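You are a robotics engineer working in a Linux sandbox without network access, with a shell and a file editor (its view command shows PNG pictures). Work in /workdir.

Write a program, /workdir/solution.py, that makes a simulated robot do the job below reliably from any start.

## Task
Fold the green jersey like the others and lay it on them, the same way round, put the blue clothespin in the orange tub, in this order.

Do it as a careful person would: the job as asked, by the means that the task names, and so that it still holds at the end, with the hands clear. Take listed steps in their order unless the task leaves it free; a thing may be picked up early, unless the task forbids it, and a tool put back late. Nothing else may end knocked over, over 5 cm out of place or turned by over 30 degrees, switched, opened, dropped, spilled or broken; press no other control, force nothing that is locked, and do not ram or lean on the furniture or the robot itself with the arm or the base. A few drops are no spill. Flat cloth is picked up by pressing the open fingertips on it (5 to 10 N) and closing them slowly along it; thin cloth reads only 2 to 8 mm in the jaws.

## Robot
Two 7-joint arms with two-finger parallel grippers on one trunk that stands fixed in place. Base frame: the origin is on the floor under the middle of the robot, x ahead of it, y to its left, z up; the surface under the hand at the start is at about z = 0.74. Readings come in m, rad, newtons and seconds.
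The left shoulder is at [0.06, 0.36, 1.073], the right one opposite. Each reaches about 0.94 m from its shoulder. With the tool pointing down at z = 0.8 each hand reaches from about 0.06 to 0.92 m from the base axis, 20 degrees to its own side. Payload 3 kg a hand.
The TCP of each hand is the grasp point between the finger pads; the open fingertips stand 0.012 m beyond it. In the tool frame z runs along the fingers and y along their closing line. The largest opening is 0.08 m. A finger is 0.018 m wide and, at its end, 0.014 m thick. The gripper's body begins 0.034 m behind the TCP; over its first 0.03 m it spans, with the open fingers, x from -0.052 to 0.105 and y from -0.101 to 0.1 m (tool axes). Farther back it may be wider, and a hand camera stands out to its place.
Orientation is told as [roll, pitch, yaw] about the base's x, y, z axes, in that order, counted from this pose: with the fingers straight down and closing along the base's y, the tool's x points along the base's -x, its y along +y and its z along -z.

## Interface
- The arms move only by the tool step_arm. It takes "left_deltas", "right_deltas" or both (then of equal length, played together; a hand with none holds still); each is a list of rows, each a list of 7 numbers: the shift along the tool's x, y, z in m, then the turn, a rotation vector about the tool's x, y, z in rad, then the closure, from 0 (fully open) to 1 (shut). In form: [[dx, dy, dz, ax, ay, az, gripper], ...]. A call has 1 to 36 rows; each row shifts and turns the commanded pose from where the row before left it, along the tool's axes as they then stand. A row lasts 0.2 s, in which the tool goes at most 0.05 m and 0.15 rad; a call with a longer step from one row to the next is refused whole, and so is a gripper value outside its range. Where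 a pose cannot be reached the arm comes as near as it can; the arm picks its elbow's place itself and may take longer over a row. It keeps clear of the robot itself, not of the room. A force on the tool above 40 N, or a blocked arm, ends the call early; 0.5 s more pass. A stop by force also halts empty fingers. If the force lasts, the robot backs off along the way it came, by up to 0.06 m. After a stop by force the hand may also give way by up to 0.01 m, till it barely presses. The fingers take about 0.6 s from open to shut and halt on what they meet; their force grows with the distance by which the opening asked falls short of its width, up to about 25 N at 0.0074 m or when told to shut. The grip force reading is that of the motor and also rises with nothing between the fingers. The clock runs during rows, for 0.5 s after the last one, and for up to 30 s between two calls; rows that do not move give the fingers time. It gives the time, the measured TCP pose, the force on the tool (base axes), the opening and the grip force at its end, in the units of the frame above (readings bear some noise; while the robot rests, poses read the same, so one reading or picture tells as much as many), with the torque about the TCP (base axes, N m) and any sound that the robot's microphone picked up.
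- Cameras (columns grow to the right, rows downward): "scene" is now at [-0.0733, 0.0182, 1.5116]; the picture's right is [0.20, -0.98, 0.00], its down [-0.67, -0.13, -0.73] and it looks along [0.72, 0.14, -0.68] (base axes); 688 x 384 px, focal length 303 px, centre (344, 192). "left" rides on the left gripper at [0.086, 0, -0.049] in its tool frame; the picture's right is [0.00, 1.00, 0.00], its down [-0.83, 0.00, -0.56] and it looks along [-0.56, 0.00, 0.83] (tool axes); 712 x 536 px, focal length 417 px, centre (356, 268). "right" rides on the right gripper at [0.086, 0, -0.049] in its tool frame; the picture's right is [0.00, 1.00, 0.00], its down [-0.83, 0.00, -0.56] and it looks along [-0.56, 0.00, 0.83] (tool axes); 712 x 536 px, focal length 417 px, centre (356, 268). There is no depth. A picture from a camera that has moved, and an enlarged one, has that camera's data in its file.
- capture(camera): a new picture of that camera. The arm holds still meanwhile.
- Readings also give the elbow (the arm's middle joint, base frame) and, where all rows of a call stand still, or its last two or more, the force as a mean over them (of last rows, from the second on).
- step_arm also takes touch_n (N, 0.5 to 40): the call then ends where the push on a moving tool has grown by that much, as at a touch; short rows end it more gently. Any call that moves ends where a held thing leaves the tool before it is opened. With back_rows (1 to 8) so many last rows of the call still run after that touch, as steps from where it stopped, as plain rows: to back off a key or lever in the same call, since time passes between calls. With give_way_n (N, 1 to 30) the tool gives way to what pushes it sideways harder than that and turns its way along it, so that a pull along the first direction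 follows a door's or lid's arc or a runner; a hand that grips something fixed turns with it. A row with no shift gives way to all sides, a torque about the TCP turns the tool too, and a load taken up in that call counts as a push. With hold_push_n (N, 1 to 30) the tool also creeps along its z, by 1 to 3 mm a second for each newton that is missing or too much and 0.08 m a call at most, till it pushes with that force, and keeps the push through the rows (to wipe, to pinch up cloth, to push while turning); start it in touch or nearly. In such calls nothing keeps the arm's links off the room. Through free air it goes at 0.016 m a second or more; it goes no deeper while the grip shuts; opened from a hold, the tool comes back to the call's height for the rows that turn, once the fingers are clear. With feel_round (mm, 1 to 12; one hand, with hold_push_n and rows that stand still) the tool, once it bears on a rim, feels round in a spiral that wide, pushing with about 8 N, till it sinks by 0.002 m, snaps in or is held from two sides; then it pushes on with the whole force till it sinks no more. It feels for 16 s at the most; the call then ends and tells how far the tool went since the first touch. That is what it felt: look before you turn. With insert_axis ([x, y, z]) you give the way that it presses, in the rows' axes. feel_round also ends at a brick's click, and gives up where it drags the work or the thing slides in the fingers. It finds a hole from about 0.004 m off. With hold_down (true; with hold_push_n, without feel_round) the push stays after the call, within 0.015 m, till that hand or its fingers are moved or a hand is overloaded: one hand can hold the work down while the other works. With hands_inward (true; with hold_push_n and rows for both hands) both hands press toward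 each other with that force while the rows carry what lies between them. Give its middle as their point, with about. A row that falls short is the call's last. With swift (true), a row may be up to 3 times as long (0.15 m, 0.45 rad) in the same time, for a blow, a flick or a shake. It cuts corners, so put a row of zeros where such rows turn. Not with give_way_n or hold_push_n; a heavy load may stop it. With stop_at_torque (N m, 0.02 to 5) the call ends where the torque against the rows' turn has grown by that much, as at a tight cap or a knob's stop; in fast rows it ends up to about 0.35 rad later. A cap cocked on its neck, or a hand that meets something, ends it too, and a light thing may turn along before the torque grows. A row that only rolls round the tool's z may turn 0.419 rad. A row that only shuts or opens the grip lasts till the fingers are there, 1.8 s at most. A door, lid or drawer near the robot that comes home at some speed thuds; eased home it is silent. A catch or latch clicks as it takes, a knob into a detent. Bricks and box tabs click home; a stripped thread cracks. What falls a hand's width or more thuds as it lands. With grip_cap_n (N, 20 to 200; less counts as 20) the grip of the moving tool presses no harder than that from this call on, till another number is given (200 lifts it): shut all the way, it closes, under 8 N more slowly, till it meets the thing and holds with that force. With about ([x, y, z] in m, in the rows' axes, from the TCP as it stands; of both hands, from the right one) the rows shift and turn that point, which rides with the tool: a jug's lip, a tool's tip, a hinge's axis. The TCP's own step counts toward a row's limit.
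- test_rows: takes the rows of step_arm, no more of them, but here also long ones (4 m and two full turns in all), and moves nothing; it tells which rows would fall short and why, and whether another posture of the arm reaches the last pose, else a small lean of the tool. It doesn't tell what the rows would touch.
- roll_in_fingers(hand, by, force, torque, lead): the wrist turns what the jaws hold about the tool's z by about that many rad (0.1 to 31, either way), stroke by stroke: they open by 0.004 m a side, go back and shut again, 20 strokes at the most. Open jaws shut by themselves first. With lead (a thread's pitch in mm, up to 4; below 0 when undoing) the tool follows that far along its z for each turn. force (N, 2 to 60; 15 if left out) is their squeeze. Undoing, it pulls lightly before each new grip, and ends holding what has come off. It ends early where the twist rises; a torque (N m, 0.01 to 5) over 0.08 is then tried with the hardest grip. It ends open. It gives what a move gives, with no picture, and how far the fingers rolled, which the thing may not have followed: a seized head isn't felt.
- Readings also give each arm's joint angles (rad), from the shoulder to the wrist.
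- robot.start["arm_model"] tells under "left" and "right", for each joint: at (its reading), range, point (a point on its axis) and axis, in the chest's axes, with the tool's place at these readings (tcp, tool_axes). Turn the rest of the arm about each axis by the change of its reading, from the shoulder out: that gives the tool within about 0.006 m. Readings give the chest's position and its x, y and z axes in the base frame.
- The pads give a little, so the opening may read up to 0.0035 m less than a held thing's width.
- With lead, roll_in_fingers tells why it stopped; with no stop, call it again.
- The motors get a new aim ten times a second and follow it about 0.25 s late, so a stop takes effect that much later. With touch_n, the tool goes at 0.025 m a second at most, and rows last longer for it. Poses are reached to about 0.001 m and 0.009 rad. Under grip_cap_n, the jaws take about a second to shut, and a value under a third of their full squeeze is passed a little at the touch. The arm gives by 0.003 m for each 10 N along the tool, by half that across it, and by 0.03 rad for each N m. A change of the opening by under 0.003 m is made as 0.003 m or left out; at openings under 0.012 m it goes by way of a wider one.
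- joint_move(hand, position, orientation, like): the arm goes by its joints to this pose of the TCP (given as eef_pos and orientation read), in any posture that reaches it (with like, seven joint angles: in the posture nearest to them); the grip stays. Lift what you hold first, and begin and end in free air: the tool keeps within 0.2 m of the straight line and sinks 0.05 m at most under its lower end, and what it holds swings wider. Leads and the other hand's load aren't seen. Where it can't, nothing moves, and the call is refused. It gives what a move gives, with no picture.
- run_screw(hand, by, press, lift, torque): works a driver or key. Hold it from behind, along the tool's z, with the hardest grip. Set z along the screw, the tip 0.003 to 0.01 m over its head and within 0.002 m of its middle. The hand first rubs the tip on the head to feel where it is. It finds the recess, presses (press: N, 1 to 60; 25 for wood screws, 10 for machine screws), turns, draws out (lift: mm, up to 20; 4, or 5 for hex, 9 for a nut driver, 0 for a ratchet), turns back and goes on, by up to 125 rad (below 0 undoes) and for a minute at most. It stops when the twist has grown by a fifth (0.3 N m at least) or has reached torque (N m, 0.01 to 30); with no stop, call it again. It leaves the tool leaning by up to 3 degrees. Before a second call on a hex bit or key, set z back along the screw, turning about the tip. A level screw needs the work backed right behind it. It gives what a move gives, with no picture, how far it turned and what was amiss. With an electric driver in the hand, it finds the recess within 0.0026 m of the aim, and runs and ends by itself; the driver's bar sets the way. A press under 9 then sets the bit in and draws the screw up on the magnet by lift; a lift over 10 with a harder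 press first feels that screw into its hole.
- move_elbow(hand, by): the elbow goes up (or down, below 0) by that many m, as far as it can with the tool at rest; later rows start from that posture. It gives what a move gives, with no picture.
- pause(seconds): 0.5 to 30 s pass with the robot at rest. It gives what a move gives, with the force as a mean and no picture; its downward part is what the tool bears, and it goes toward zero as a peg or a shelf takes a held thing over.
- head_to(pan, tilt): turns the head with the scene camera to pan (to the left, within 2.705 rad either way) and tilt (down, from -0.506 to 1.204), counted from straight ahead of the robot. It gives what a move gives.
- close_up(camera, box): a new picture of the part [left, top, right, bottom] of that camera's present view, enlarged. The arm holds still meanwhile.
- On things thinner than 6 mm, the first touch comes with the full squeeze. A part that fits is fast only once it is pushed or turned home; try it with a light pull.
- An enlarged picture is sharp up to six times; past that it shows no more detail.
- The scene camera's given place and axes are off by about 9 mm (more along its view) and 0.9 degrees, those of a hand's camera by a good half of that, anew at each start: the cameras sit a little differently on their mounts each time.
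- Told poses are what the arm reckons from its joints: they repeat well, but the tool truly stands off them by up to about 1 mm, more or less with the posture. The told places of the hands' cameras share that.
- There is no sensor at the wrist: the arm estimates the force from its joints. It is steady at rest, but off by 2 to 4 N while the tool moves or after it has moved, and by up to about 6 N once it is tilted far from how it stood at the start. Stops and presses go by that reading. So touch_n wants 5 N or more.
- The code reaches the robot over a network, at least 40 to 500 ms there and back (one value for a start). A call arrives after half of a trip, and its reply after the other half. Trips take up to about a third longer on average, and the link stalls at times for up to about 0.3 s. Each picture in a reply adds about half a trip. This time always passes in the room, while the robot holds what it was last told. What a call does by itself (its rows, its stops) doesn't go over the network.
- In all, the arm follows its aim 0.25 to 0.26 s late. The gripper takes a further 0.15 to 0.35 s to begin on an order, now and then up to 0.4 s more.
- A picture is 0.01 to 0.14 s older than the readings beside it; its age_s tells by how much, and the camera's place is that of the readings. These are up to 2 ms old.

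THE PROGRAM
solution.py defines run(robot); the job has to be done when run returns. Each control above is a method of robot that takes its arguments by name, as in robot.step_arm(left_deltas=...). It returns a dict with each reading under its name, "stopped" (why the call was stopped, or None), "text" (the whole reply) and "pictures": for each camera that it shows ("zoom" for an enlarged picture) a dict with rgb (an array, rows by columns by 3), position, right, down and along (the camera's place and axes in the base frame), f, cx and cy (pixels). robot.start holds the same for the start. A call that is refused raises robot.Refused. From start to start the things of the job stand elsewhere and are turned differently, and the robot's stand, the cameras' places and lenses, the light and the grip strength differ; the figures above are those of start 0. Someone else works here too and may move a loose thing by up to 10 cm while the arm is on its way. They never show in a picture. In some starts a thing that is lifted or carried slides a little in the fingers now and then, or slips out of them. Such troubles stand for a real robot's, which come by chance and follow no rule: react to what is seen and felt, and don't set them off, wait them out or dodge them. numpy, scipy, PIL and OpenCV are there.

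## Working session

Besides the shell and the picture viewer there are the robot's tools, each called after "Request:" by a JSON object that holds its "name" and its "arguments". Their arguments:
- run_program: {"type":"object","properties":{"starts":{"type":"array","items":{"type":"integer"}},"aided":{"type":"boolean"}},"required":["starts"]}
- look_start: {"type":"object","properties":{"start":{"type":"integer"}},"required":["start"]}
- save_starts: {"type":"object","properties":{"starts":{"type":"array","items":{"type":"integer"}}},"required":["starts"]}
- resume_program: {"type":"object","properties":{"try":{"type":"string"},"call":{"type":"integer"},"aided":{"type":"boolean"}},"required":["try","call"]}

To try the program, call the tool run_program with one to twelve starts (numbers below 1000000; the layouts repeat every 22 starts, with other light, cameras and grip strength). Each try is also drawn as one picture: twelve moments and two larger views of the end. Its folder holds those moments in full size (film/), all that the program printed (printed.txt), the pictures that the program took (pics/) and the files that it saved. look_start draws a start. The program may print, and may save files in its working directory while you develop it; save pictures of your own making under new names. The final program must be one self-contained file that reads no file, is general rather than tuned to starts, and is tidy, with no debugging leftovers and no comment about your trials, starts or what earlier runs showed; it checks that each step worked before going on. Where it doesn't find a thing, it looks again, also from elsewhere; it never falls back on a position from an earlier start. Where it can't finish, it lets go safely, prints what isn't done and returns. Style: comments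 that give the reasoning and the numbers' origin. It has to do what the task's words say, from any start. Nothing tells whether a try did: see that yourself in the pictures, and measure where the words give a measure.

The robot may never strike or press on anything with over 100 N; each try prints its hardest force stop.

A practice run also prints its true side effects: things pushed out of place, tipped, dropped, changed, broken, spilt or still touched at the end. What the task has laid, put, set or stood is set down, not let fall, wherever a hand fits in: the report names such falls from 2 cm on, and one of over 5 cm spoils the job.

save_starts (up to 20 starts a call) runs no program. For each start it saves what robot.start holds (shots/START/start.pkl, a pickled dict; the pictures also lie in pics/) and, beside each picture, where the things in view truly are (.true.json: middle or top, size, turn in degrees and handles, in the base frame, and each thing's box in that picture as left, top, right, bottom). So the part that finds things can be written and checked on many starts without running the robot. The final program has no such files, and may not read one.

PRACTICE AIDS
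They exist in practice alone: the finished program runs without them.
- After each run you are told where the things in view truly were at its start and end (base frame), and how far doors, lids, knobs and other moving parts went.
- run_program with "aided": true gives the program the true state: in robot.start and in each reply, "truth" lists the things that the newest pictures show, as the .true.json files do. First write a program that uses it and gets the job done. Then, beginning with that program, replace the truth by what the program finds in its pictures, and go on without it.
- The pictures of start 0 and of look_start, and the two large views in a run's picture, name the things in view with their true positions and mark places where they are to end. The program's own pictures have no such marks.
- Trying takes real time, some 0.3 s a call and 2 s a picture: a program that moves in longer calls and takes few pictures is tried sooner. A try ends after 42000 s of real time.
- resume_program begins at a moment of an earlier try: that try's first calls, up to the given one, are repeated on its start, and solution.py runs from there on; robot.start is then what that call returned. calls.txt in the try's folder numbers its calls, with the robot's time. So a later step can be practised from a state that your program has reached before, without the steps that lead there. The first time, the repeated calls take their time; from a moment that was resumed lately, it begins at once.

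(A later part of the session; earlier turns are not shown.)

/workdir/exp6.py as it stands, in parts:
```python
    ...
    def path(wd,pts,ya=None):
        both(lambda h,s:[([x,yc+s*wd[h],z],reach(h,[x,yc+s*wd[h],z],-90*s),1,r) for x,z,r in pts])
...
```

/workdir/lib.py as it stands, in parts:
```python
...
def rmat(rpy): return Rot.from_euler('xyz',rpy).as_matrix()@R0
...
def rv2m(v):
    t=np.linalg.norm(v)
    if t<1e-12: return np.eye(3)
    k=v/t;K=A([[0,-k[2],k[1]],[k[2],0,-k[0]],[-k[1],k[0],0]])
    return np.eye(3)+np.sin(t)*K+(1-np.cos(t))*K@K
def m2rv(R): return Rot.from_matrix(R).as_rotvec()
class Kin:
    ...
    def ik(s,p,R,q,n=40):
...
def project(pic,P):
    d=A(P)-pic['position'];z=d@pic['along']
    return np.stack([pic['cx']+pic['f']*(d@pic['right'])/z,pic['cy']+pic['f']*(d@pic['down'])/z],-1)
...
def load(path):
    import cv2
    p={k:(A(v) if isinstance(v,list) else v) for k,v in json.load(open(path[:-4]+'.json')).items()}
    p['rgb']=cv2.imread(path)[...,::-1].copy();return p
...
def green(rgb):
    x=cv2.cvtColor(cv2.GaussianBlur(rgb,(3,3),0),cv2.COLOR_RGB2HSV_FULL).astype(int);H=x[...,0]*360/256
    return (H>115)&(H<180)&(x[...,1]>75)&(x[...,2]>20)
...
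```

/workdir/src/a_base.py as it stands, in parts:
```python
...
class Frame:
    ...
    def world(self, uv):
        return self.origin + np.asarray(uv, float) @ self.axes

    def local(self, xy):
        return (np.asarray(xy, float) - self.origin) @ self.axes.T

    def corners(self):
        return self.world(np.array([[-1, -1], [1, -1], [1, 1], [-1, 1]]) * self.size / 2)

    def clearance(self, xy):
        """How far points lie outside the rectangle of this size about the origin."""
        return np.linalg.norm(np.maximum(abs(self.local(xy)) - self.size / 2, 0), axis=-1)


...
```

```bash
mkdir -p /workdir/fake; cd /workdir; cat > tools/fake.py <<'E'
"""Stand-in robot: perfect kinematics, flat pictures; the jersey's shape is set per stage. usage: fake.py layout..."""
import sys,glob,json,pickle,os,traceback; sys.path.insert(0,'/workdir')
import lib, numpy as np, cv2
from scipy.spatial.transform import Rotation as Rot
src=open('/workdir/src/a_base.py').read()+open('/workdir/src/b_job.py').read()+''.join(open('/workdir/src/'+f).read() for f in os.environ.get('X','').split())
A=np.array
def layout(n,G):
    T={}
    for f in glob.glob(f'/workdir/shots/{n}/pics/*.true.json')+glob.glob(f'/workdir/shots/{n}/*.true.json'):
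        t=json.load(open(f)); t=t if isinstance(t,list) else t.get('things',t)
        for x in t: T[x['name']]=x
    st=pickle.load(open(f'/workdir/shots/{n}/start.pkl','rb'))
    known={3:(.754,-.469,16),8:(.75,-.65,19),10:(.785,-.642,28),11:(.84,-.36,-16),12:(.80,-.632,-2),13:(.843,-.747,-30),14:(.788,-.604,-8),20:(.793,-.696,-14)}
    P=[v for k,v in T.items() if 'folded red' in k]
    if P: pile=(*P[0]['centre'][:2],P[0]['yaw']+90)
    elif n in known: pile=known[n]
    else:
        p=G['find_pile'](st['pictures']['scene']); 
        if p is None:
            o=G['outlines'](G['footprint'](st['pictures']['scene'],'red',0.775))[0]; r=G['rectangle'](o); pile=(*r.origin,G['wrap'](r.yaw,0,90))
        else: pile=(*p.origin,p.yaw)
    return st,T,pile
class Fake:
    class Refused(Exception): pass
    def __init__(s,n,G):
        s.G=G; st,T,pile=layout(n,G); F=G['Frame']; s.start=st
        s.J=A(T['green soccer jersey']['centre'][:2]); s.front=s.J[0]-0.227
        s.pile=F(pile[:2],pile[2],A([.205,.23])); s.tub=F(T['orange tub']['centre'][:2],T['orange tub']['yaw'],A([.1,.125])); s.pin=F(T['blue clothespin']['centre'][:2],T['blue clothespin']['yaw'],A([.018,.076]))
        s.p={h:A(st[h+'_eef_pos']) for h in('left','right')}; s.R={h:lib.rmat(st[h+'_orientation']) for h in s.p}; s.g={h:0.08 for h in s.p}
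        s.kin={h:lib.Kin(st['arm_model'][h]) for h in s.p}; s.q={h:A(st[h+'_joint angles']) for h in s.p}
        s.pan,s.tilt=st['head pan, tilt']; s.held={}; s.t=0; s.hang=False; s.notes=[]; s.green=[s.J+[[-.05,.137],[-.12,0],[-.1,-.11],[.1,-.1],[.11,.04]]]; s.gz=0.75; s.white=[]
    def read(s,**k):
        r={'stopped':None,'text':'','t':s.t}
        for h in s.p:
            r[h+'_eef_pos']=s.p[h].tolist(); r[h+'_orientation']=Rot.from_matrix(s.R[h]@lib.R0).as_euler('xyz').tolist(); r[h+'_finger_gap']=s.g[h]; r[h+'_force']=[0,0,0]
        r.update(k); return r
    def who(s): return '/'.join([f.name for f in traceback.extract_stack() if f.filename=='<string>' and f.name not in('move','run','<lambda>')][-2:])
    def step_arm(s,**k):
        n=0; bad={}
        hs=[h for h in s.p if h+'_deltas' in k]; assert len({len(k[h+'_deltas']) for h in hs})==1
        n=len(k[hs[0]+'_deltas']); assert 1<=n<=36
        for i in range(n):
            for h in hs:
                r=A(k[h+'_deltas'][i]); assert np.isfinite(r).all() and np.linalg.norm(r[:3])<=0.05 and np.linalg.norm(r[3:6])<=0.15 and 0<=r[6]<=1,r
                d=s.R[h]@r[:3]; s.p[h]=s.p[h]+d; turn=s.R[h]@lib.rv2m(r[3:6])@s.R[h].T; s.R[h]=turn@s.R[h]
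                if h in s.held:
                    o=s.held[h]; new=s.p[h][:2]+(turn@np.r_[o.origin+d[:2]-s.p[h][:2],0])[:2]; o.__init__(new,o.yaw+np.degrees(lib.m2rv(turn)[2]),o.size)
                g=0.08*(1-r[6])
                if g<0.001:
                    if s.g[h]>0.02:
                        for o in(s.pin,s.tub):
                            if o.clearance(s.p[h][:2])<0.004 and s.p[h][2]<0.8: s.held[h]=o; break
                    g=0.015 if s.held.get(h) is s.pin else 0.004
                else: s.held.pop(h,None)
                s.g[h]=g
                if not os.environ.get('NOIK'):
                    s.q[h],e,er,_=s.kin[h].ik(s.p[h],s.R[h],s.q[h],14)
                    if e>0.008 or er>0.05: s.q[h],e,er,_=s.kin[h].ik(s.p[h],s.R[h],s.q[h],40)
                    if (e>0.008 or er>0.05) and e+er/5>bad.get(h,(0,))[0]: bad[h]=(round(e+er/5,3),round(e,3),round(er,2),s.p[h].round(3).tolist(),np.flatnonzero(np.minimum(s.q[h]-s.kin[h].rng[:,0],s.kin[h].rng[:,1]-s.q[h])<0.01).tolist())
            dd=np.linalg.norm(s.p['left']-s.p['right'])
            if dd<0.16: bad['near']=round(min(dd,bad.get('near',1)),3)
        if bad: s.notes.append(f'{s.who()} {bad}')
        s.t+=0.2*n+0.9; s.by[s.stage]=s.by.get(s.stage,0)+0.2*n+0.9
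        return s.read()
    def head_to(s,pan,tilt): s.pan,s.tilt=pan,tilt; s.t+=1; return s.read()
    def cam(s,c):
        if c=='scene':
            R=Rot.from_euler('ZY',[s.pan,s.tilt]).as_matrix(); return dict(position=A([-0.0733,0.0182,1.5116]),right=-R[:,1],down=-R[:,2],along=R[:,0],f=303.,cx=344.,cy=192.),(384,688)
        R=s.R[c]; return dict(position=s.p[c]+R@[0.086,0,-0.049],right=R@[0,1,0],down=R@[-0.826,0,-0.5636],along=R@[-0.5636,0,0.826],f=417.,cx=356.,cy=268.),(536,712)
    def draw(s,pic,shape):
        im=np.full((*shape,3),(150,150,160),np.uint8)
        def poly(P,z,col):
            P=A(P); P=np.c_[P,np.full(len(P),z)] if P.shape[1]==2 else P
            P=s.G['polyline']([*P,P[0]],0.02); P=P[(P-pic['position'])@pic['along']>0.02]
            if len(P)>2: cv2.fillPoly(im,[np.int32(np.clip(lib.project(pic,P),-5000,5000)*16)],col,shift=4)
        y=s.J[1]; poly([[s.front,y-.64],[s.front+.74,y-.64],[s.front+.74,y+.62],[s.front,y+.62]],0.74,(205,190,160))
        for z in(.745,.755,.765,.776): poly(s.pile.corners(),z,(190,60,60))
        poly(s.pile.world([[-.012,-.115],[.012,-.115],[.02,-.02],[-.02,-.02]]),.776,(240,240,240))
        for z in(.745,.76,.78): poly(s.tub.corners(),z,(220,110,30))
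        poly(s.tub.world([[.015,-.038],[.031,-.038],[.031,.038],[.015,.038]]),.756,(220,190,30))
        for z in(.745,.756): poly(s.pin.corners(),z,(30,80,180))
        if s.hang:
            p=s.p['left']; 
            for d in([.04,0,0],[0,.04,0]): poly([p,p+d-A([0,0,.3]),p-[0,0,.55],p-d-A([0,0,.3])],0,(40,140,90))
        else:
            for g in s.green: poly(g,s.gz,(40,140,90))
            for g in s.white: poly(g,s.gz,(240,240,240))
        pic['rgb']=np.uint8(np.clip(im+np.random.default_rng(0).normal(0,2,im.shape),0,255)); s.t+=0.5; return pic
    def capture(s,camera): return {'pictures':{camera:s.draw(*s.cam(camera))}}
    def close_up(s,camera,box):
        pic,shape=s.cam(camera); k=shape[1]/(box[2]-box[0]); pic['f']*=k; pic['cx']=(pic['cx']-box[0])*k; pic['cy']=(pic['cy']-box[1])*k
        assert box[0]>=0 and box[1]>=0 and box[2]<=shape[1] and box[3]<=shape[0],box
        return {'pictures':{'zoom':s.draw(pic,(int((box[3]-box[1])*k),shape[1]))}}
def go(n):
    G={'START':n}; exec(src,G); f=Fake(n,G); f.by={}; f.stage=''; F=G['Frame']; Job=G['Job']; m=G['mirrored']; jobs=[]
    half=[G[k] for k in('HEM_CORNER','ARMPIT','CUFF_LOW','CUFF_TOP','SEAM','COLLAR')]; full=A(half+[G['NECK']]+[m(p) for p in half[::-1]])
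    def hook(name,before=None,after=None):
        if not hasattr(Job,name): return
        g=getattr(Job,name)
        def w(j,*a,**k):
            if not jobs: jobs.append(j)
            old=f.stage; f.stage=name
            if before: before(j)
            r=g(j,*a,**k)
            if after: after(j)
            f.stage=old; return r
        setattr(Job,name,w)
    def setg(P,white=[],z=0.745): f.green=[P]; f.white=white; f.gz=z; f.hang=False
    rel=G['Arms'].release
    def release(a,hands,*r,**k):
        if f.stage=='take_tip' and 'left' not in hands: f.green=[f.green[0]+[0,0.2]]
        return rel(a,hands,*r,**k)
    G['Arms'].release=release
    for name in('survey','clear_table','spread','return_tub','pin_into_tub','fold_far_side','fold_in_half'): hook(name)
    hook('take_tip',after=lambda j:setattr(f,'hang',True))
    def diag(j):
        mid=np.clip(-0.04,j.hem+0.235,j.hem+0.27); fr=F((0,0),40); fr=F(A([0.46+0.4*(j.front-.51)+.06,mid-0.26])-fr.world(G['HEM_CORNER']),40); setg(fr.world(full))
    hook('take_diagonal',after=diag)
    hook('flat_jersey',before=lambda j:setg(F((max(.845,j.front+.31)-.165,j.hem),90).world(full),[F((.68,j.hem),90).world([[-.04,.15],[.04,.15],[.04,.3],[-.04,.3]])]))
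    hook('fold_near_side',before=lambda j:setg(F((max(.86,j.front+.32)-.105,j.hem),90).world([[.105,0],[.105,.455],G['COLLAR'],G['NECK']]+[m(p) for p in half[::-1]])))
    hook('strip',before=lambda j:setg(F((j.front+.02+.105,j.hem),90).world([[.105,0],[.105,.455],G['COLLAR'],G['NECK'],m(G['COLLAR']),[-.105,.455],[-.105,0]])))
    hook('hem_under_hands',before=lambda j:setg(f.green[0]+[0,max(0.1,-0.11-j.hem)]))
    hook('bundle',before=lambda j:setg(F((j.front+.125,max(j.hem+.1,-.11)+.118),-90,A([.21,.235])).corners(),[F((j.front+.125,max(j.hem+.1,-.11)+.118),-90).world([[-.012,-.117],[.012,-.117],[.02,-.02],[-.02,-.02]])],0.752))
    hook('slide_onto_pile')
    hook('check_on_pile',before=lambda j:setg(f.pile.corners(),[f.pile.world([[-.012,-.115],[.012,-.115],[.02,-.02],[-.02,-.02]])],0.793))
    home=f.tub.origin.copy()
    try: G['run'](f)
    except Exception: traceback.print_exc()
    j=jobs[0]
    print(f'== {n} t {f.t:.0f} hem {j.hem:.3f} front {j.front:.3f} ends {np.round(j.ends,2)} pile {j.pile.origin.round(3)} {j.pile.yaw:.0f} tub off {np.linalg.norm(f.tub.origin-home):.3f} pin {f.tub.local(f.pin.origin).round(3)}')
    if os.environ.get('T'): print({k:round(v) for k,v in f.by.items()})
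    for x in f.notes: print('    ',x)
if __name__=='__main__':
    from multiprocessing import Pool
    import io,contextlib
    def cap(n):
        b=io.StringIO()
        with contextlib.redirect_stdout(b),contextlib.redirect_stderr(b):
            try: go(n)
            except Exception: traceback.print_exc()
        return b.getvalue()
    with Pool(os.cpu_count()) as P:
        for r in P.imap(cap,[int(a) for a in sys.argv[1:]] or range(22)): print(r,end='')
E
nproc; time T=1 python3 tools/fake.py 7
```

```text
2
Traceback (most recent call last):
  File "/workdir/tools/fake.py", line 127, in go
    try: G['run'](f)
         ~~~~~~~~^^^
  File "<string>", line 1156, in run
  File "/workdir/tools/fake.py", line 104, in w
    r=g(j,*a,**k)
  File "<string>", line 713, in clear_table
  File "<string>", line 631, in inspect
  File "<string>", line 295, in look
  File "<string>", line 240, in move
  File "/workdir/tools/fake.py", line 57, in step_arm
    s.q[h],e,er,_=s.kin[h].ik(s.p[h],s.R[h],s.q[h],14)
                  ~~~~~~~~~~~^^^^^^^^^^^^^^^^^^^^^^^^^
  File "/workdir/lib.py", line 29, in ik
    e=np.r_[p-pp,0.3*m2rv(R@RR.T)]
                     ~~~~^^^^^^^^
  File "/workdir/lib.py", line 14, in m2rv
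    def m2rv(R): return Rot.from_matrix(R).as_rotvec()
                        ~~~~~~~~~~~~~~~^^^
  File "scipy/spatial/transform/_rotation.pyx", line 1143, in scipy.spatial.transform._rotation.Rotation.from_matrix
ValueError: Non-positive determinant (left-handed or null coordinate frame) in rotation matrix 0: [[ 1.31386568e-227 -2.41091162e-227  1.48081326e-229]
 [ 7.44387643e-228 -1.36593325e-227  8.38973960e-230]
 [-9.61489649e-003  9.02048645e-004  9.99953369e-001]].
== 7 t 30 hem -0.240 front 0.509 ends [-0.79  0.49] pile [ 0.692 -0.51 ] 13 tub off 0.179 pin [-0.206  0.08 ]
{'survey': 10, 'clear_table': 14}
real	0m3.178s
user	0m2.769s
sys	0m0.508s
```

```bash
cd /workdir; sed -i 's/s.R\[h\]=turn@s.R\[h\]/s.R[h]=Rot.from_matrix(turn@s.R[h]).as_matrix()/' tools/fake.py; time T=1 python3 tools/fake.py 7 0
```

```text
== 7 t 234 hem -0.240 front 0.509 ends [-0.79  0.49] pile [ 0.692 -0.51 ] 13 tub off 0.000 pin [-0.011  0.002]
{'survey': 10, 'clear_table': 34, 'take_tip': 6, 'take_diagonal': 8, 'spread': 30, 'flat_jersey': 7, 'fold_far_side': 13, 'fold_near_side': 12, 'strip': 2, 'fold_in_half': 24, 'bundle': 7, 'slide_onto_pile': 20, 'check_on_pile': 3, 'return_tub': 15, 'pin_into_tub': 20, '': 3}
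     spread/pinch {'left': (np.float64(0.116), np.float64(0.0), np.float64(0.58), [0.83, -0.004, 0.753], [6])}
     spread/pinch {'left': (np.float64(0.116), np.float64(0.0), np.float64(0.58), [0.83, -0.004, 0.753], [6])}
     spread/hold_up {'left': (np.float64(0.11), np.float64(0.0), np.float64(0.55), [0.83, -0.004, 0.792], [6])}
     hold_up/lay_away {'left': (np.float64(0.032), np.float64(0.0), np.float64(0.16), [0.845, 0.16, 0.768], [6])}
     lay_away/release {'left': (np.float64(0.032), np.float64(0.0), np.float64(0.16), [0.845, 0.16, 0.768], [6])}
     fold_in_half/take_shoulders {'left': (np.float64(0.099), np.float64(0.0), np.float64(0.49), [0.721, 0.209, 0.95], [6])}
     fold_in_half/take_shoulders {'left': (np.float64(0.098), np.float64(0.0), np.float64(0.49), [0.721, 0.209, 0.81], [6])}
     take_shoulders/pinch {'left': (np.float64(0.099), np.float64(0.0), np.float64(0.5), [0.721, 0.209, 0.75], [6])}
     fold_in_half/through {'left': (np.float64(0.166), np.float64(0.0), np.float64(0.83), [0.721, 0.04, 0.905], [6])}
     fold_in_half/through {'left': (np.float64(0.221), np.float64(0.001), np.float64(1.1), [0.721, -0.067, 0.775], [6])}
     fold_in_half/release {'left': (np.float64(0.221), np.float64(0.001), np.float64(1.1), [0.721, -0.067, 0.775], [6])}
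     fold_and_lay/fold_in_half {'left': (np.float64(0.209), np.float64(0.0), np.float64(1.05), [0.723, -0.054, 0.851], [6])}
     bundle/from_above {'left': (np.float64(0.147), np.float64(0.0), np.float64(0.74), [0.728, 0.018, 0.934], [6])}
== 0 t 235 hem -0.083 front 0.509 ends [-0.59  0.69] pile [ 0.787 -0.263] 21 tub off 0.005 pin [-0.011 -0.002]
{'survey': 11, 'clear_table': 40, 'take_tip': 6, 'take_diagonal': 8, 'spread': 27, 'flat_jersey': 4, 'fold_far_side': 13, 'fold_near_side': 12, 'strip': 2, 'fold_in_half': 25, 'bundle': 7, 'slide_onto_pile': 18, 'check_on_pile': 3, 'return_tub': 20, 'pin_into_tub': 16, '': 3}
     fold_in_half/take_shoulders {'left': (np.float64(0.047), np.float64(0.0), np.float64(0.24), [0.721, 0.365, 0.95], [6])}
     fold_in_half/take_shoulders {'left': (np.float64(0.047), np.float64(0.0), np.float64(0.23), [0.721, 0.365, 0.903], [6])}
     take_shoulders/pinch {'left': (np.float64(0.047), np.float64(0.0), np.float64(0.24), [0.721, 0.365, 0.75], [6]), 'right': (np.float64(0.466), np.float64(0.375), np.float64(0.46), [0.547, 0.367, 0.753], [0, 1])}
     fold_in_half/through {'left': (np.float64(0.114), np.float64(0.0), np.float64(0.57), [0.721, 0.167, 0.905], [6]), 'right': (np.float64(0.456), np.float64(0.366), np.float64(0.45), [0.547, 0.365, 0.769], [0, 1])}
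     fold_in_half/through {'left': (np.float64(0.16), np.float64(0.0), np.float64(0.8), [0.721, 0.057, 0.775], [6]), 'right': (np.float64(0.125), np.float64(0.097), np.float64(0.14), [0.547, 0.154, 0.891], [0])}
     fold_in_half/release {'left': (np.float64(0.16), np.float64(0.0), np.float64(0.8), [0.721, 0.057, 0.775], [6])}
     fold_and_lay/fold_in_half {'left': (np.float64(0.153), np.float64(0.0), np.float64(0.76), [0.723, 0.07, 0.851], [6])}
     bundle/from_above {'left': (np.float64(0.097), np.float64(0.0), np.float64(0.48), [0.728, 0.143, 0.934], [6])}
     fold_and_lay/slide_onto_pile {'right': (np.float64(0.208), np.float64(0.188), np.float64(0.1), [0.544, 0.152, 0.93], [0, 6])}
     slide_onto_pile/pinch {'right': (np.float64(0.221), np.float64(0.172), np.float64(0.24), [0.544, 0.152, 0.81], [0, 6])}
     slide_onto_pile/draw {'right': (np.float64(0.214), np.float64(0.155), np.float64(0.29), [0.544, 0.152, 0.762], [0, 6])}
real	0m16.525s
user	0m30.220s
sys	0m0.695s
```

```bash
cd /workdir; python3 - <<'E'
import pickle
for n in (0,7):
    d=pickle.load(open(f'/workdir/shots/{n}/start.pkl','rb'))
    for h in ('left','right'): print(n,h,d['arm_model'][h]['range'],d['arm_model'][h]['at'],d[h+'_joint angles'],d[h+'_eef_pos'],d[h+'_orientation'])
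E
ls runs | cut -c1-3 | uniq -c; grep -l "170" runs/00[2-7]*/*.py 2>/dev/null | head; ls runs/005* | head -30
```

```text
0 left [[-2.86234, 2.86234], [-1.72788, 1.72788], [-2.86234, 2.86234], [0.10472, 3.03687], [-2.86234, 2.86234], [-0.57596, 3.12414], [-3.64774, 2.07694]] [-0.05498, -0.29252, 0.02147, 2.53858, 0.0082, 0.89518, -0.0391] [-0.054, -0.293, 0.021, 2.538, 0.009, 0.895, -0.038] [0.487, 0.3743, 1.0167] [0.0, 0.0, 0.0]
0 right [[-2.86234, 2.86234], [-1.72788, 1.72788], [-2.86234, 2.86234], [0.10472, 3.03687], [-2.86234, 2.86234], [-0.57596, 3.12414], [-3.64774, 2.07694]] [0.35849, 0.23876, 0.07034, 1.88129, -0.01955, 1.02206, 0.43703] [0.358, 0.239, 0.07, 1.881, -0.019, 1.023, 0.436] [0.619, -0.1077, 1.0236] [0.0, 0.0, 0.0]
7 left [[-2.86234, 2.86234], [-1.72788, 1.72788], [-2.86234, 2.86234], [0.10472, 3.03687], [-2.86234, 2.86234], [-0.57596, 3.12414], [-3.64774, 2.07694]] [-0.00017, -0.18413, 0.00262, 2.2218, 0.00052, 1.10375, 0.00227] [0.0, -0.183, 0.003, 2.222, 0.0, 1.103, 0.002] [0.5513, 0.3586, 1.0924] [0.0, 0.0, 0.0]
7 right [[-2.86234, 2.86234], [-1.72788, 1.72788], [-2.86234, 2.86234], [0.10472, 3.03687], [-2.86234, 2.86234], [-0.57596, 3.12414], [-3.64774, 2.07694]] [0.27419, 0.12689, 0.09093, 2.05286, -0.01361, 0.9629, 0.37228] [0.274, 0.127, 0.091, 2.053, -0.014, 0.963, 0.372] [0.5944, -0.1574, 1.0172] [0.0, 0.0, 0.0]
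      1 003
      4 004
     12 005
     12 006
     10 007
     10 008
runs/005_start0:
calls.txt
film
film.png
log.txt
pics
printed.txt
solution.py

runs/005_start1:
calls.txt
film
film.png
log.txt
pics
printed.txt
solution.py

runs/005_start11:
calls.txt
film
film.png
log.txt
pics
printed.txt
solution.py

runs/005_start17:
calls.txt
film
```

```bash
cd /workdir; sed -i 's/bad\[h\]=(round(e+er\/5,3),round(e,3),round(er,2),s.p\[h\].round(3).tolist(),/bad[h]=(float(round(e+er\/5,3)),float(round(e,3)),float(round(er,2)),s.p[h].round(3).tolist(),s.q[h].round(1).tolist(),/' tools/fake.py; python3 tools/fake.py 7 | cut -c1-200; grep -h "170\|yaw" runs/005_start7/solution.py | head -20
```

```text
== 7 t 234 hem -0.240 front 0.509 ends [-0.79  0.49] pile [ 0.692 -0.51 ] 13 tub off 0.000 pin [-0.011  0.002]
     spread/pinch {'left': (0.116, 0.0, 0.58, [0.83, -0.004, 0.753], [0.9, 1.6, -1.0, 0.9, 1.4, 0.6, 2.1], [6])}
     spread/pinch {'left': (0.116, 0.0, 0.58, [0.83, -0.004, 0.753], [0.9, 1.6, -1.0, 0.9, 1.4, 0.6, 2.1], [6])}
     spread/hold_up {'left': (0.11, 0.0, 0.55, [0.83, -0.004, 0.792], [1.0, 1.5, -1.0, 1.0, 1.5, 0.7, 2.1], [6])}
     hold_up/lay_away {'left': (0.032, 0.0, 0.16, [0.845, 0.16, 0.768], [0.7, 1.5, -1.1, 0.9, 1.3, 1.1, 2.1], [6])}
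     lay_away/release {'left': (0.032, 0.0, 0.16, [0.845, 0.16, 0.768], [0.7, 1.5, -1.1, 0.9, 1.3, 1.1, 2.1], [6])}
     fold_in_half/take_shoulders {'left': (0.099, 0.0, 0.49, [0.721, 0.209, 0.95], [1.2, 1.4, -1.6, 1.6, 1.4, 1.6, 2.1], [6])}
     fold_in_half/take_shoulders {'left': (0.098, 0.0, 0.49, [0.721, 0.209, 0.81], [1.2, 1.4, -1.3, 1.6, 1.4, 1.3, 2.1], [6])}
     take_shoulders/pinch {'left': (0.099, 0.0, 0.5, [0.721, 0.209, 0.75], [1.1, 1.5, -1.2, 1.5, 1.4, 1.2, 2.1], [6])}
     fold_in_half/through {'left': (0.166, 0.0, 0.83, [0.721, 0.04, 0.905], [1.2, 1.5, -1.5, 1.3, 1.5, 1.6, 2.1], [6])}
     fold_in_half/through {'left': (0.221, 0.001, 1.1, [0.721, -0.067, 0.775], [1.1, 1.6, -1.3, 0.9, 1.4, 1.3, 2.1], [6])}
     fold_in_half/release {'left': (0.221, 0.001, 1.1, [0.721, -0.067, 0.775], [1.1, 1.6, -1.3, 0.9, 1.4, 1.3, 2.1], [6])}
     fold_and_lay/fold_in_half {'left': (0.209, 0.0, 1.05, [0.723, -0.054, 0.851], [1.2, 1.5, -1.4, 1.0, 1.4, 1.4, 2.1], [6])}
     bundle/from_above {'left': (0.147, 0.0, 0.74, [0.728, 0.018, 0.934], [1.2, 1.4, -1.5, 1.2, 1.4, 1.6, 2.1], [6])}grep: runs/005_start7/solution.py: No such file or directory
```

```bash
cd /workdir; sed -i 's/^        if bad: s.notes.append/        if os.environ.get("Q"): s.notes.append(s.who()+str({h:(s.p[h].round(2).tolist(),np.degrees(Rot.from_matrix(s.R[h]@lib.R0).as_euler("xyz")).round().tolist(),s.q[h].round(1).tolist()) for h in hs}))\n&/' tools/fake.py; Q=1 python3 tools/fake.py 7 | grep -A14 "take_tip/look" | cut -c1-260
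```

```text
     take_tip/look{'left': ([0.7, 0.04, 0.98], [0.0, 0.0, -70.0], [0.6, 0.6, -0.2, 1.4, 0.1, 1.1, -0.8])}
     take_tip/pinch{'left': ([0.69, -0.02, 0.75], [0.0, 0.0, -78.0], [0.6, 1.0, -0.1, 1.3, 0.1, 0.8, -0.9])}
     spread/take_diagonal{'left': ([0.66, 0.04, 1.48], [0.0, -50.0, -40.0], [0.7, 0.1, -0.3, 1.2, 0.3, 1.0, -0.3]), 'right': ([0.66, -0.26, 1.04], [0.0, -75.0, 90.0], [-0.1, 0.4, -0.1, 1.9, 1.3, 1.5, -2.3])}
     spread/take_diagonal{'right': ([0.66, -0.05, 0.98], [0.0, -75.0, 90.0], [0.1, 0.5, 0.1, 1.9, 1.5, 1.2, -2.3])}
     spread/take_diagonal{'right': ([0.66, 0.05, 0.95], [0.0, -75.0, 90.0], [0.2, 0.6, 0.3, 1.7, 1.6, 1.0, -2.3])}
     fold_and_lay/spread{'left': ([0.72, 0.22, 1.14], [0.0, -0.0, -90.0], [0.5, 0.4, -0.3, 1.4, 0.1, 1.4, -1.4]), 'right': ([0.72, -0.23, 1.14], [0.0, 0.0, 90.0], [0.3, 0.4, -0.2, 1.4, 0.1, 1.4, -1.4])}
     fold_and_lay/spread{'left': ([0.46, 0.25, 0.8], [0.0, -0.0, -90.0], [0.6, 0.3, -0.3, 2.7, 0.3, 0.3, -1.5]), 'right': ([0.46, -0.26, 0.8], [0.0, 0.0, 90.0], [0.4, 0.2, -0.1, 2.7, 0.1, 0.2, -1.4])}
     fold_and_lay/spread{'left': ([0.69, 0.24, 1.05], [0.0, -0.0, -90.0], [0.6, 0.3, -0.4, 1.7, 0.1, 1.1, -1.5])}
     spread/pinch{'left': ([0.83, -0.0, 0.75], [0.0, 30.0, 155.0], [0.9, 1.6, -1.0, 0.9, 1.4, 0.6, 2.1])}
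     spread/pinch {'left': (0.116, 0.0, 0.58, [0.83, -0.004, 0.753], [0.9, 1.6, -1.0, 0.9, 1.4, 0.6, 2.1], [6])}
     spread/pinch{'left': ([0.83, -0.0, 0.75], [0.0, 30.0, 155.0], [0.9, 1.6, -1.0, 0.9, 1.4, 0.6, 2.1])}
     spread/pinch {'left': (0.116, 0.0, 0.58, [0.83, -0.004, 0.753], [0.9, 1.6, -1.0, 0.9, 1.4, 0.6, 2.1], [6])}
     spread/hold_up{'left': ([0.47, 0.16, 1.2], [0.0, 0.0, 135.0], [1.8, 1.4, -2.2, 2.0, 1.1, 2.1, 1.9]), 'right': ([0.47, -0.22, 1.2], [0.0, 0.0, 90.0], [0.5, -0.4, -0.2, 2.2, -0.1, 1.4, -1.2])}
     spread/hold_up {'left': (0.11, 0.0, 0.55, [0.83, -0.004, 0.792], [1.0, 1.5, -1.0, 1.0, 1.5, 0.7, 2.1], [6])}
     hold_up/lay_away{'left': ([0.84, 0.16, 0.77], [-5.0, 9.0, 134.0], [0.7, 1.5, -1.1, 0.9, 1.3, 1.1, 2.1]), 'right': ([0.84, -0.23, 0.77], [-6.0, -1.0, 90.0], [0.2, 1.2, -0.1, 1.0, 0.2, 0.9, -1.5])}
```

```bash
cd /workdir; ls runs/007_start7; head -c 1500 runs/007_start7/calls.txt; echo; head -c 3000 runs/007_start7/log.txt; python3 - <<'E'
import pickle
d=pickle.load(open('/workdir/shots/7/start.pkl','rb'))
for h in('left','right'): print(h,d['arm_model'][h]['axis'])
E
```

```text
calls.txt
film
film.png
log.txt
pics
printed.txt
solution.py
1 5.3 s step_arm
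2 5.5 s test_rows
3 5.6 s test_rows
4 5.8 s test_rows
5 6.0 s test_rows
6 6.1 s test_rows
7 6.3 s test_rows
8 6.4 s test_rows
9 6.6 s test_rows
10 6.8 s test_rows
11 6.9 s test_rows
12 7.1 s test_rows
13 7.2 s test_rows
14 7.4 s test_rows
15 7.5 s test_rows
16 7.7 s test_rows
17 7.9 s test_rows
18 8.0 s test_rows
19 8.2 s test_rows

#1 step_arm real 10 t 5.3 | l n23 [0.48, 0.1499, 0.95] F[-1.1, 3.0, 1.0] gap 0.04 | r n23 [0.6998, -0.3598, 0.9495] F[0.6, 0.0, 1.0] gap 0.04 None []
-0.33 0 20 0 0 left hand would fall short: row 3, 5, 6 (row 3: the arm is stretched; short by 0.034 m and 0.0 rad; another posture of the arm reaches the last pose) right hand would fall short: row 6 (row 6: the arm would meet the other arm; short by 0.087 m and 0.0 rad; another posture of the arm reaches the last pose)
-0.33 0 20 0 20 left hand would fall short: row 2, 3 (row 2: the arm would meet the other arm; short by 0.129 m and 0.0 rad; another posture of the arm reaches the last pose) right hand would fall short: row 3 (row 3: the arm would meet the other arm; short by 0.013 m and 0.0 rad; another posture of the arm reaches the last pose)
-0.33 0 20 -20 0 left hand would fall short: row 4, 5, 6 (row 4: the arm would meet the other arm; short by 0.014 m and 0.0 rad; another posture of the arm reaches the last pose) right hand would fall short: row 6 (row 6: the arm would meet the other arm; short by 0.069 m and 0.0 rad; another posture of the arm reaches the last pose)
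-0.33 0 20 -20 20 left hand would fall short: row 2, 3 (row 2: the arm would meet the other arm; short by 0.101 m and 0.0 rad; another posture of the arm reaches the last pose) right hand would fall short: row 3 (row 3: the arm would meet the other arm; short by 0.013 m and 0.0 rad; another posture of the arm reaches the last pose)
-0.33 0 20 -40 0 left hand would fall short: row 4, 5 (row 4: the arm would meet the other arm; short by 0.04 m and 0.0 rad; another posture of the arm reaches the last pose)
-0.33 0 20 -40 20 left hand would fall short: row 2, 3, 4 (row 2: the arm would meet the other arm; short by 0.112 m and 0.0 rad; another posture of the arm reaches the last pose) right hand would fall short: row 4 (row 4: the arm would meet the other arm; short by 0.126 m and 0.0 rad; another posture of the arm reaches the last pose)
-0.33 0 35 0 0 every row is in reach
-0.33 0 35 0 20 left hand would fall short: row 2, 3 (row 2: the arm would meet the other arm; short by 0.073 m and 0.0 rad; another posture of the arm reaches the last pose) right hand would fall short: row 3 (row 3: the arm would meet the other arm; short by 0.013 m and 0.0 rad; another posture of the arm reaches the last pose)
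-0.33 0 35 -20 0 every row is in reach
-0.33 0 35 -20 20 left hand would fall short: row 2, 3, 4 (row 2: the arm would meet the other arm; short by 0.095 m and 0.0 rad; another posture of the arm reaches the last pose) right hand would fall short: row 4 (row 4: the arm would meet the other arm; short by 0.126 m and 0.0 rad; another posture of the arm reaches the last pose)
-0.33 0 35 -40 0 left hand would fall short: row 2, 3, 4, 5, 6 (row 2: joint 1, 2 at its end (1 is at the shoulder); short by 0.159 m and 0.0 rad; another posture of the arm reaches the last pose)
-0.33 0 35 -40 20 left hand would fall short: row 2, 3, 4, 5, 6 (row 2: left [[0.0, 0.0, -1.0], [-0.0001, 1.0, 0.0], [0.1831, 0.0, -0.9831], [0.0025, 1.0, 0.0005], [-0.893, 0.002, 0.4501], [0.0022, 1.0, 0.0], [-0.0001, 0.0, 1.0]]
right [[0.0, 0.0, 1.0], [-0.2708, 0.9626, 0.0], [0.1218, 0.0343, 0.992], [-0.3565, 0.9342, 0.0115], [0.7644, 0.2987, -0.5714], [-0.3638, 0.9315, 0.0003], [-0.0005, 0.0001, -1.0]]
```

```bash
cd /workdir; python3 - <<'E'
import glob,json,numpy as np
# yaw of the hand cameras relative to the arm's bearing in all real runs
for h,sy in(('left',.36),('right',-.36)):
    R=[]
    for f in glob.glob(f'runs/*/pics/*_{h}.json'):
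        p=json.load(open(f)); r=p['right']; yaw=np.degrees(np.arctan2(r[1],r[0]))-90
        b=np.degrees(np.arctan2(p['position'][1]-sy,p['position'][0]-.06))
        R.append((round((yaw-b+180)%360-180),f))
    print(h,np.histogram([r for r,_ in R],np.arange(-180,181,30))[0])
E
ls runs/007*/; grep -c . runs/007*/log.txt
```

```text
left [ 0 10 18 91 11 12 40  2  0  1  0  0]
right [ 9  0  0  0 13 41  2  1 65 73 19  0]
runs/007_start117/:
calls.txt
film
film.png
log.txt
pics
printed.txt
solution.py

runs/007_start139/:
calls.txt
film
film.png
log.txt
pics
printed.txt
solution.py

runs/007_start161/:
calls.txt
film
film.png
log.txt
pics
printed.txt
solution.py

runs/007_start183/:
calls.txt
film
film.png
log.txt
pics
printed.txt
solution.py

runs/007_start205/:
calls.txt
film
film.png
log.txt
pics
printed.txt
solution.py

runs/007_start29/:
calls.txt
film
film.png
log.txt
pics
printed.txt
solution.py

runs/007_start51/:
calls.txt
film
film.png
log.txt
pics
printed.txt
solution.py

runs/007_start7/:
calls.txt
film
film.png
log.txt
pics
printed.txt
solution.py

runs/007_start73/:
calls.txt
film
film.png
log.txt
pics
printed.txt
solution.py

runs/007_start95/:
calls.txt
film
film.png
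log.txt
pics
printed.txt
solution.py
runs/007_start117/log.txt:19
runs/007_start139/log.txt:19
runs/007_start161/log.txt:19
runs/007_start183/log.txt:19
runs/007_start205/log.txt:19
runs/007_start29/log.txt:19
runs/007_start51/log.txt:19
runs/007_start7/log.txt:19
runs/007_start73/log.txt:19
runs/007_start95/log.txt:19
```

```bash
cd /workdir; sed -n '/^def run/,$p' runs/007_start7/solution.py; for s in 7 29 51 73 95 117 139 161 183 205; do echo "== $s"; tail -n +2 runs/007_start$s/log.txt | sed 's/; another posture[^)]*//g; s/ would fall short//g; s/short by/by/g' | cut -c1-200 | grep -v "by 0.[1-9]" | head -8; done
```

```text
def run(robot):
    b=Bot(robot);n=int(os.getcwd().split('start')[-1]);i=(n-7)//22
    yh=[-0.33,-0.28,-0.2,-0.1][i%4];mode=i//4
    ry=[180,0,180][mode];lr=[180,180,0][mode]
    b.go(left=[([0.5,0.25,1.0],ori(-90 if lr else 0),0.5),([0.48,0.15,0.95],lean(-179.9 if lr else 0,25,0),0.5)],right=[([0.65,-0.36,1.0],ori(90 if ry else 0),0.5),([0.7,-0.36,0.95],ori(ry-0.1),0.5)])
    for lt in (20,35,50):
        res=[]
        for lh in (0,-20,-40):
          for rt in (0,20):
            L=lean(lh-lr,lt,lh);Rr=lean(ry-20,rt,-20) if rt else ori(ry)
            WL=[(b.pose('left')[0],L),([0.535,yh,0.82],L),([0.535,yh,0.752],L),([0.535,yh+0.01,0.95],L)];WR=[([0.725,yh,0.82],Rr),([0.725,yh,0.82],Rr),([0.725,yh,0.752],Rr),([0.725,yh+0.01,0.95],Rr)]
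            for dy,z in((0.1,0.96),(0.2,0.9),(0.33,0.775)):
                WL.append(([0.535,yh+dy,z],L));WR.append(([0.725,yh+dy,z],reach('right',[0.725,yh+0.33,0.775],ry)))
            t=robot.test_rows(left_deltas=rows(*b.pose('left'),WL),right_deltas=rows(*b.pose('right'),WR))['text']
            b.log(yh,mode,lt,lh,rt,t.replace('\n',' ')[:600])
== 7
-0.33 0 20 0 0 left hand: row 3, 5, 6 (row 3: the arm is stretched; by 0.034 m and 0.0 rad) right hand: row 6 (row 6: the arm would meet the other arm; by 0.087 m and 0.0 rad)
-0.33 0 20 -20 0 left hand: row 4, 5, 6 (row 4: the arm would meet the other arm; by 0.014 m and 0.0 rad) right hand: row 6 (row 6: the arm would meet the other arm; by 0.069 m and 0.0 rad)
-0.33 0 20 -40 0 left hand: row 4, 5 (row 4: the arm would meet the other arm; by 0.04 m and 0.0 rad)
-0.33 0 35 0 0 every row is in reach
-0.33 0 35 0 20 left hand: row 2, 3 (row 2: the arm would meet the other arm; by 0.073 m and 0.0 rad) right hand: row 3 (row 3: the arm would meet the other arm; by 0.013 m and 0.0 rad)
-0.33 0 35 -20 0 every row is in reach
-0.33 0 50 0 0 every row is in reach
-0.33 0 50 -20 0 every row is in reach
== 29
-0.28 0 20 0 0 left hand: row 4, 5, 6 (row 4: the arm would meet the other arm; by 0.003 m and 0.0 rad)
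-0.28 0 20 -20 0 left hand: row 4, 5, 6 (row 4: the arm would meet the other arm; by 0.015 m and 0.0 rad)
-0.28 0 20 -40 0 left hand: row 4, 5 (row 4: the arm would meet the other arm; by 0.028 m and 0.0 rad)
-0.28 0 35 0 0 every row is in reach
-0.28 0 35 0 20 left hand: row 2, 3 (row 2: the arm would meet the other arm; by 0.092 m and 0.0 rad) right hand: row 3 (row 3: the arm would meet the other arm; by 0.013 m and 0.0 rad)
-0.28 0 35 -20 0 every row is in reach
-0.28 0 50 0 0 every row is in reach
-0.28 0 50 -20 0 every row is in reach
== 51
-0.2 0 20 0 0 left hand: row 4, 5 (row 4: the arm would meet the other arm; by 0.017 m and 0.0 rad)
-0.2 0 20 -20 0 left hand: row 4, 5 (row 4: the arm would meet the other arm; by 0.017 m and 0.0 rad)
-0.2 0 20 -40 0 left hand: row 4, 5 (row 4: the arm would meet the other arm; by 0.017 m and 0.0 rad)
-0.2 0 35 0 0 every row is in reach
-0.2 0 35 0 20 left hand: row 2, 3, 4, 5 (row 2: the arm would meet the other arm; by 0.081 m and 0.0 rad) right hand: row 3, 4 (row 3: the arm would meet the other arm; by 0.013 m and 0.0 rad)
-0.2 0 35 -20 0 every row is in reach
-0.2 0 35 -40 0 left hand: row 2, 3, 4 (row 2: joint 1, 2 at its end (1 is at the shoulder); by 0.029 m and 0.0 rad)
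-0.2 0 50 0 0 left hand: row 6 (row 6: the arm would meet the other arm; by 0.069 m and 0.0 rad)
== 73
-0.1 0 20 0 0 right hand: row 5, 6, 7 (row 5: joint 2, 5 at its end (1 is at the shoulder); by 0.006 m and 0.105 rad)
-0.1 0 20 -20 0 right hand: row 5, 6, 7 (row 5: joint 2, 5 at its end (1 is at the shoulder); by 0.006 m and 0.105 rad)
-0.1 0 20 -40 0 right hand: row 5, 6, 7 (row 5: the arm would meet the other arm; by 0.043 m and 0.698 rad)
-0.1 0 35 0 0 right hand: row 5, 6, 7 (row 5: the arm would meet the other arm; by 0.057 m and 0.925 rad)
-0.1 0 35 0 20 left hand: row 2, 3 (row 2: the arm would meet the other arm; by 0.069 m and 0.0 rad) right hand: row 3, 5, 6, 7 (row 3: the arm would meet the other arm; by 0.013 m and 0.0 rad)
-0.1 0 35 -20 0 right hand: row 5, 6, 7 (row 5: joint 2, 5 at its end (1 is at the shoulder); by 0.006 m and 0.105 rad)
-0.1 0 35 -40 0 left hand: row 5 (row 5: the arm would meet the other arm; by 0.071 m and 0.0 rad) right hand: row 5, 6, 7 (row 5: the arm would meet the other arm; by 0.071 m and 1.152 rad)
-0.1 0 50 0 0 right hand: row 5, 6, 7 (row 5: the arm would meet the other arm; by 0.048 m and 0.785 rad)
== 95
-0.33 1 20 0 0 left hand: row 3, 5 (row 3: the arm is stretched; by 0.034 m and 0.0 rad) right hand: row 6 (row 6: the arm would meet the other arm; by 0.086 m and 0.0 rad)
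-0.33 1 20 -20 0 left hand: row 5, 6 (row 5: the arm would meet the other arm; by 0.078 m and 0.0 rad)
-0.33 1 20 -40 0 left hand: row 4, 5, 6 (row 4: the arm would meet the other arm; by 0.017 m and 0.0 rad)
-0.33 1 35 0 0 every row is in reach
-0.33 1 35 -20 0 every row is in reach
-0.33 1 50 0 0 every row is in reach
-0.33 1 50 -20 0 every row is in reach
== 117
-0.28 1 20 0 0 left hand: row 4, 5, 6 (row 4: the arm would meet the other arm; by 0.014 m and 0.0 rad)
-0.28 1 20 -20 0 left hand: row 4, 5, 6 (row 4: the arm would meet the other arm; by 0.015 m and 0.0 rad)
-0.28 1 20 -40 0 left hand: row 4, 5 (row 4: the arm would meet the other arm; by 0.039 m and 0.0 rad)
-0.28 1 35 0 0 every row is in reach
-0.28 1 35 0 20 left hand: row 2, 3 (row 2: the arm would meet the other arm; by 0.076 m and 0.0 rad) right hand: row 3 (row 3: the arm would meet the other arm; by 0.013 m and 0.0 rad)
-0.28 1 35 -20 0 every row is in reach
-0.28 1 50 0 0 every row is in reach
-0.28 1 50 -20 0 every row is in reach
== 139
-0.2 1 20 0 0 left hand: row 4, 5 (row 4: the arm would meet the other arm; by 0.026 m and 0.0 rad)
-0.2 1 20 -20 0 left hand: row 4, 5 (row 4: the arm would meet the other arm; by 0.026 m and 0.0 rad)
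-0.2 1 20 -40 0 left hand: row 4, 5 (row 4: the arm would meet the other arm; by 0.039 m and 0.0 rad)
-0.2 1 35 0 0 every row is in reach
-0.2 1 35 0 20 left hand: row 2, 3 (row 2: the arm would meet the other arm; by 0.052 m and 0.0 rad) right hand: row 3, 4 (row 3: the arm would meet the other arm; by 0.011 m and 0.0 rad)
-0.2 1 35 -20 0 every row is in reach
-0.2 1 35 -40 0 left hand: row 2, 3, 4 (row 2: joint 1, 2 at its end (1 is at the shoulder); by 0.03 m and 0.0 rad)
-0.2 1 50 0 0 every row is in reach
== 161
-0.1 1 20 0 0 right hand: row 5, 6, 7 (row 5: the arm would meet the other arm; by 0.072 m and 1.169 rad)
-0.1 1 20 -20 0 right hand: row 5, 6, 7 (row 5: joint 2, 5 at its end (1 is at the shoulder); by 0.006 m and 0.105 rad)
-0.1 1 20 -40 0 right hand: row 5, 6, 7 (row 5: the arm would meet the other arm; by 0.036 m and 0.576 rad)
-0.1 1 35 0 0 right hand: row 5, 6, 7 (row 5: the arm would meet the other arm; by 0.057 m and 0.925 rad)
-0.1 1 35 0 20 left hand: row 2, 3, 4, 5 (row 2: the arm would meet the other arm; by 0.046 m and 0.0 rad) right hand: row 3, 4, 5, 6, 7 (row 3: the arm would meet the other arm; by 0.007 m and 0.0 ra
-0.1 1 35 -20 0 right hand: row 5, 6, 7 (row 5: joint 2, 5 at its end (1 is at the shoulder); by 0.006 m and 0.105 rad)
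-0.1 1 35 -40 0 left hand: row 5 (row 5: the arm would meet the other arm; by 0.05 m and 0.0 rad) right hand: row 5, 6, 7 (row 5: the arm would meet the other arm; by 0.069 m and 1.117 rad)
-0.1 1 50 0 0 right hand: row 5, 6, 7 (row 5: joint 2, 5 at its end (1 is at the shoulder); by 0.006 m and 0.105 rad)
== 183
-0.33 2 20 0 0 left hand: row 3, 5, 6 (row 3: the arm is stretched; by 0.031 m and 0.0 rad) right hand: row 6 (row 6: the arm would meet the other arm; by 0.085 m and 0.0 rad)
-0.33 2 20 -20 0 left hand: row 4, 5, 6 (row 4: the arm would meet the other arm; by 0.015 m and 0.0 rad)
-0.33 2 20 -40 0 left hand: row 4, 5 (row 4: the arm would meet the other arm; by 0.028 m and 0.0 rad)
-0.33 2 20 -40 20 left hand: row 2, 3 (row 2: the arm would meet the other arm; by 0.081 m and 0.0 rad) right hand: row 3 (row 3: the arm would meet the other arm; by 0.013 m and 0.0 rad)
-0.33 2 35 0 0 every row is in reach
-0.33 2 35 -20 0 every row is in reach
-0.33 2 50 0 0 every row is in reach
-0.33 2 50 0 20 every row is in reach
== 205
-0.28 2 20 0 20 left hand: row 2, 3 (row 2: the arm would meet the other arm; by 0.097 m and 0.0 rad) right hand: row 3 (row 3: the arm would meet the other arm; by 0.013 m and 0.0 rad)
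-0.28 2 20 -20 0 left hand: row 4, 5 (row 4: the arm would meet the other arm; by 0.015 m and 0.0 rad)
-0.28 2 20 -40 0 left hand: row 4, 5 (row 4: the arm would meet the other arm; by 0.028 m and 0.0 rad)
-0.28 2 35 0 0 every row is in reach
-0.28 2 35 -20 0 every row is in reach
-0.28 2 50 0 0 every row is in reach
-0.28 2 50 0 20 every row is in reach
-0.28 2 50 -40 0 left hand: row 2, 3, 4, 5 (row 2: joint 1, 2 at its end (1 is at the shoulder); by 0.092 m and 0.0 rad)
```

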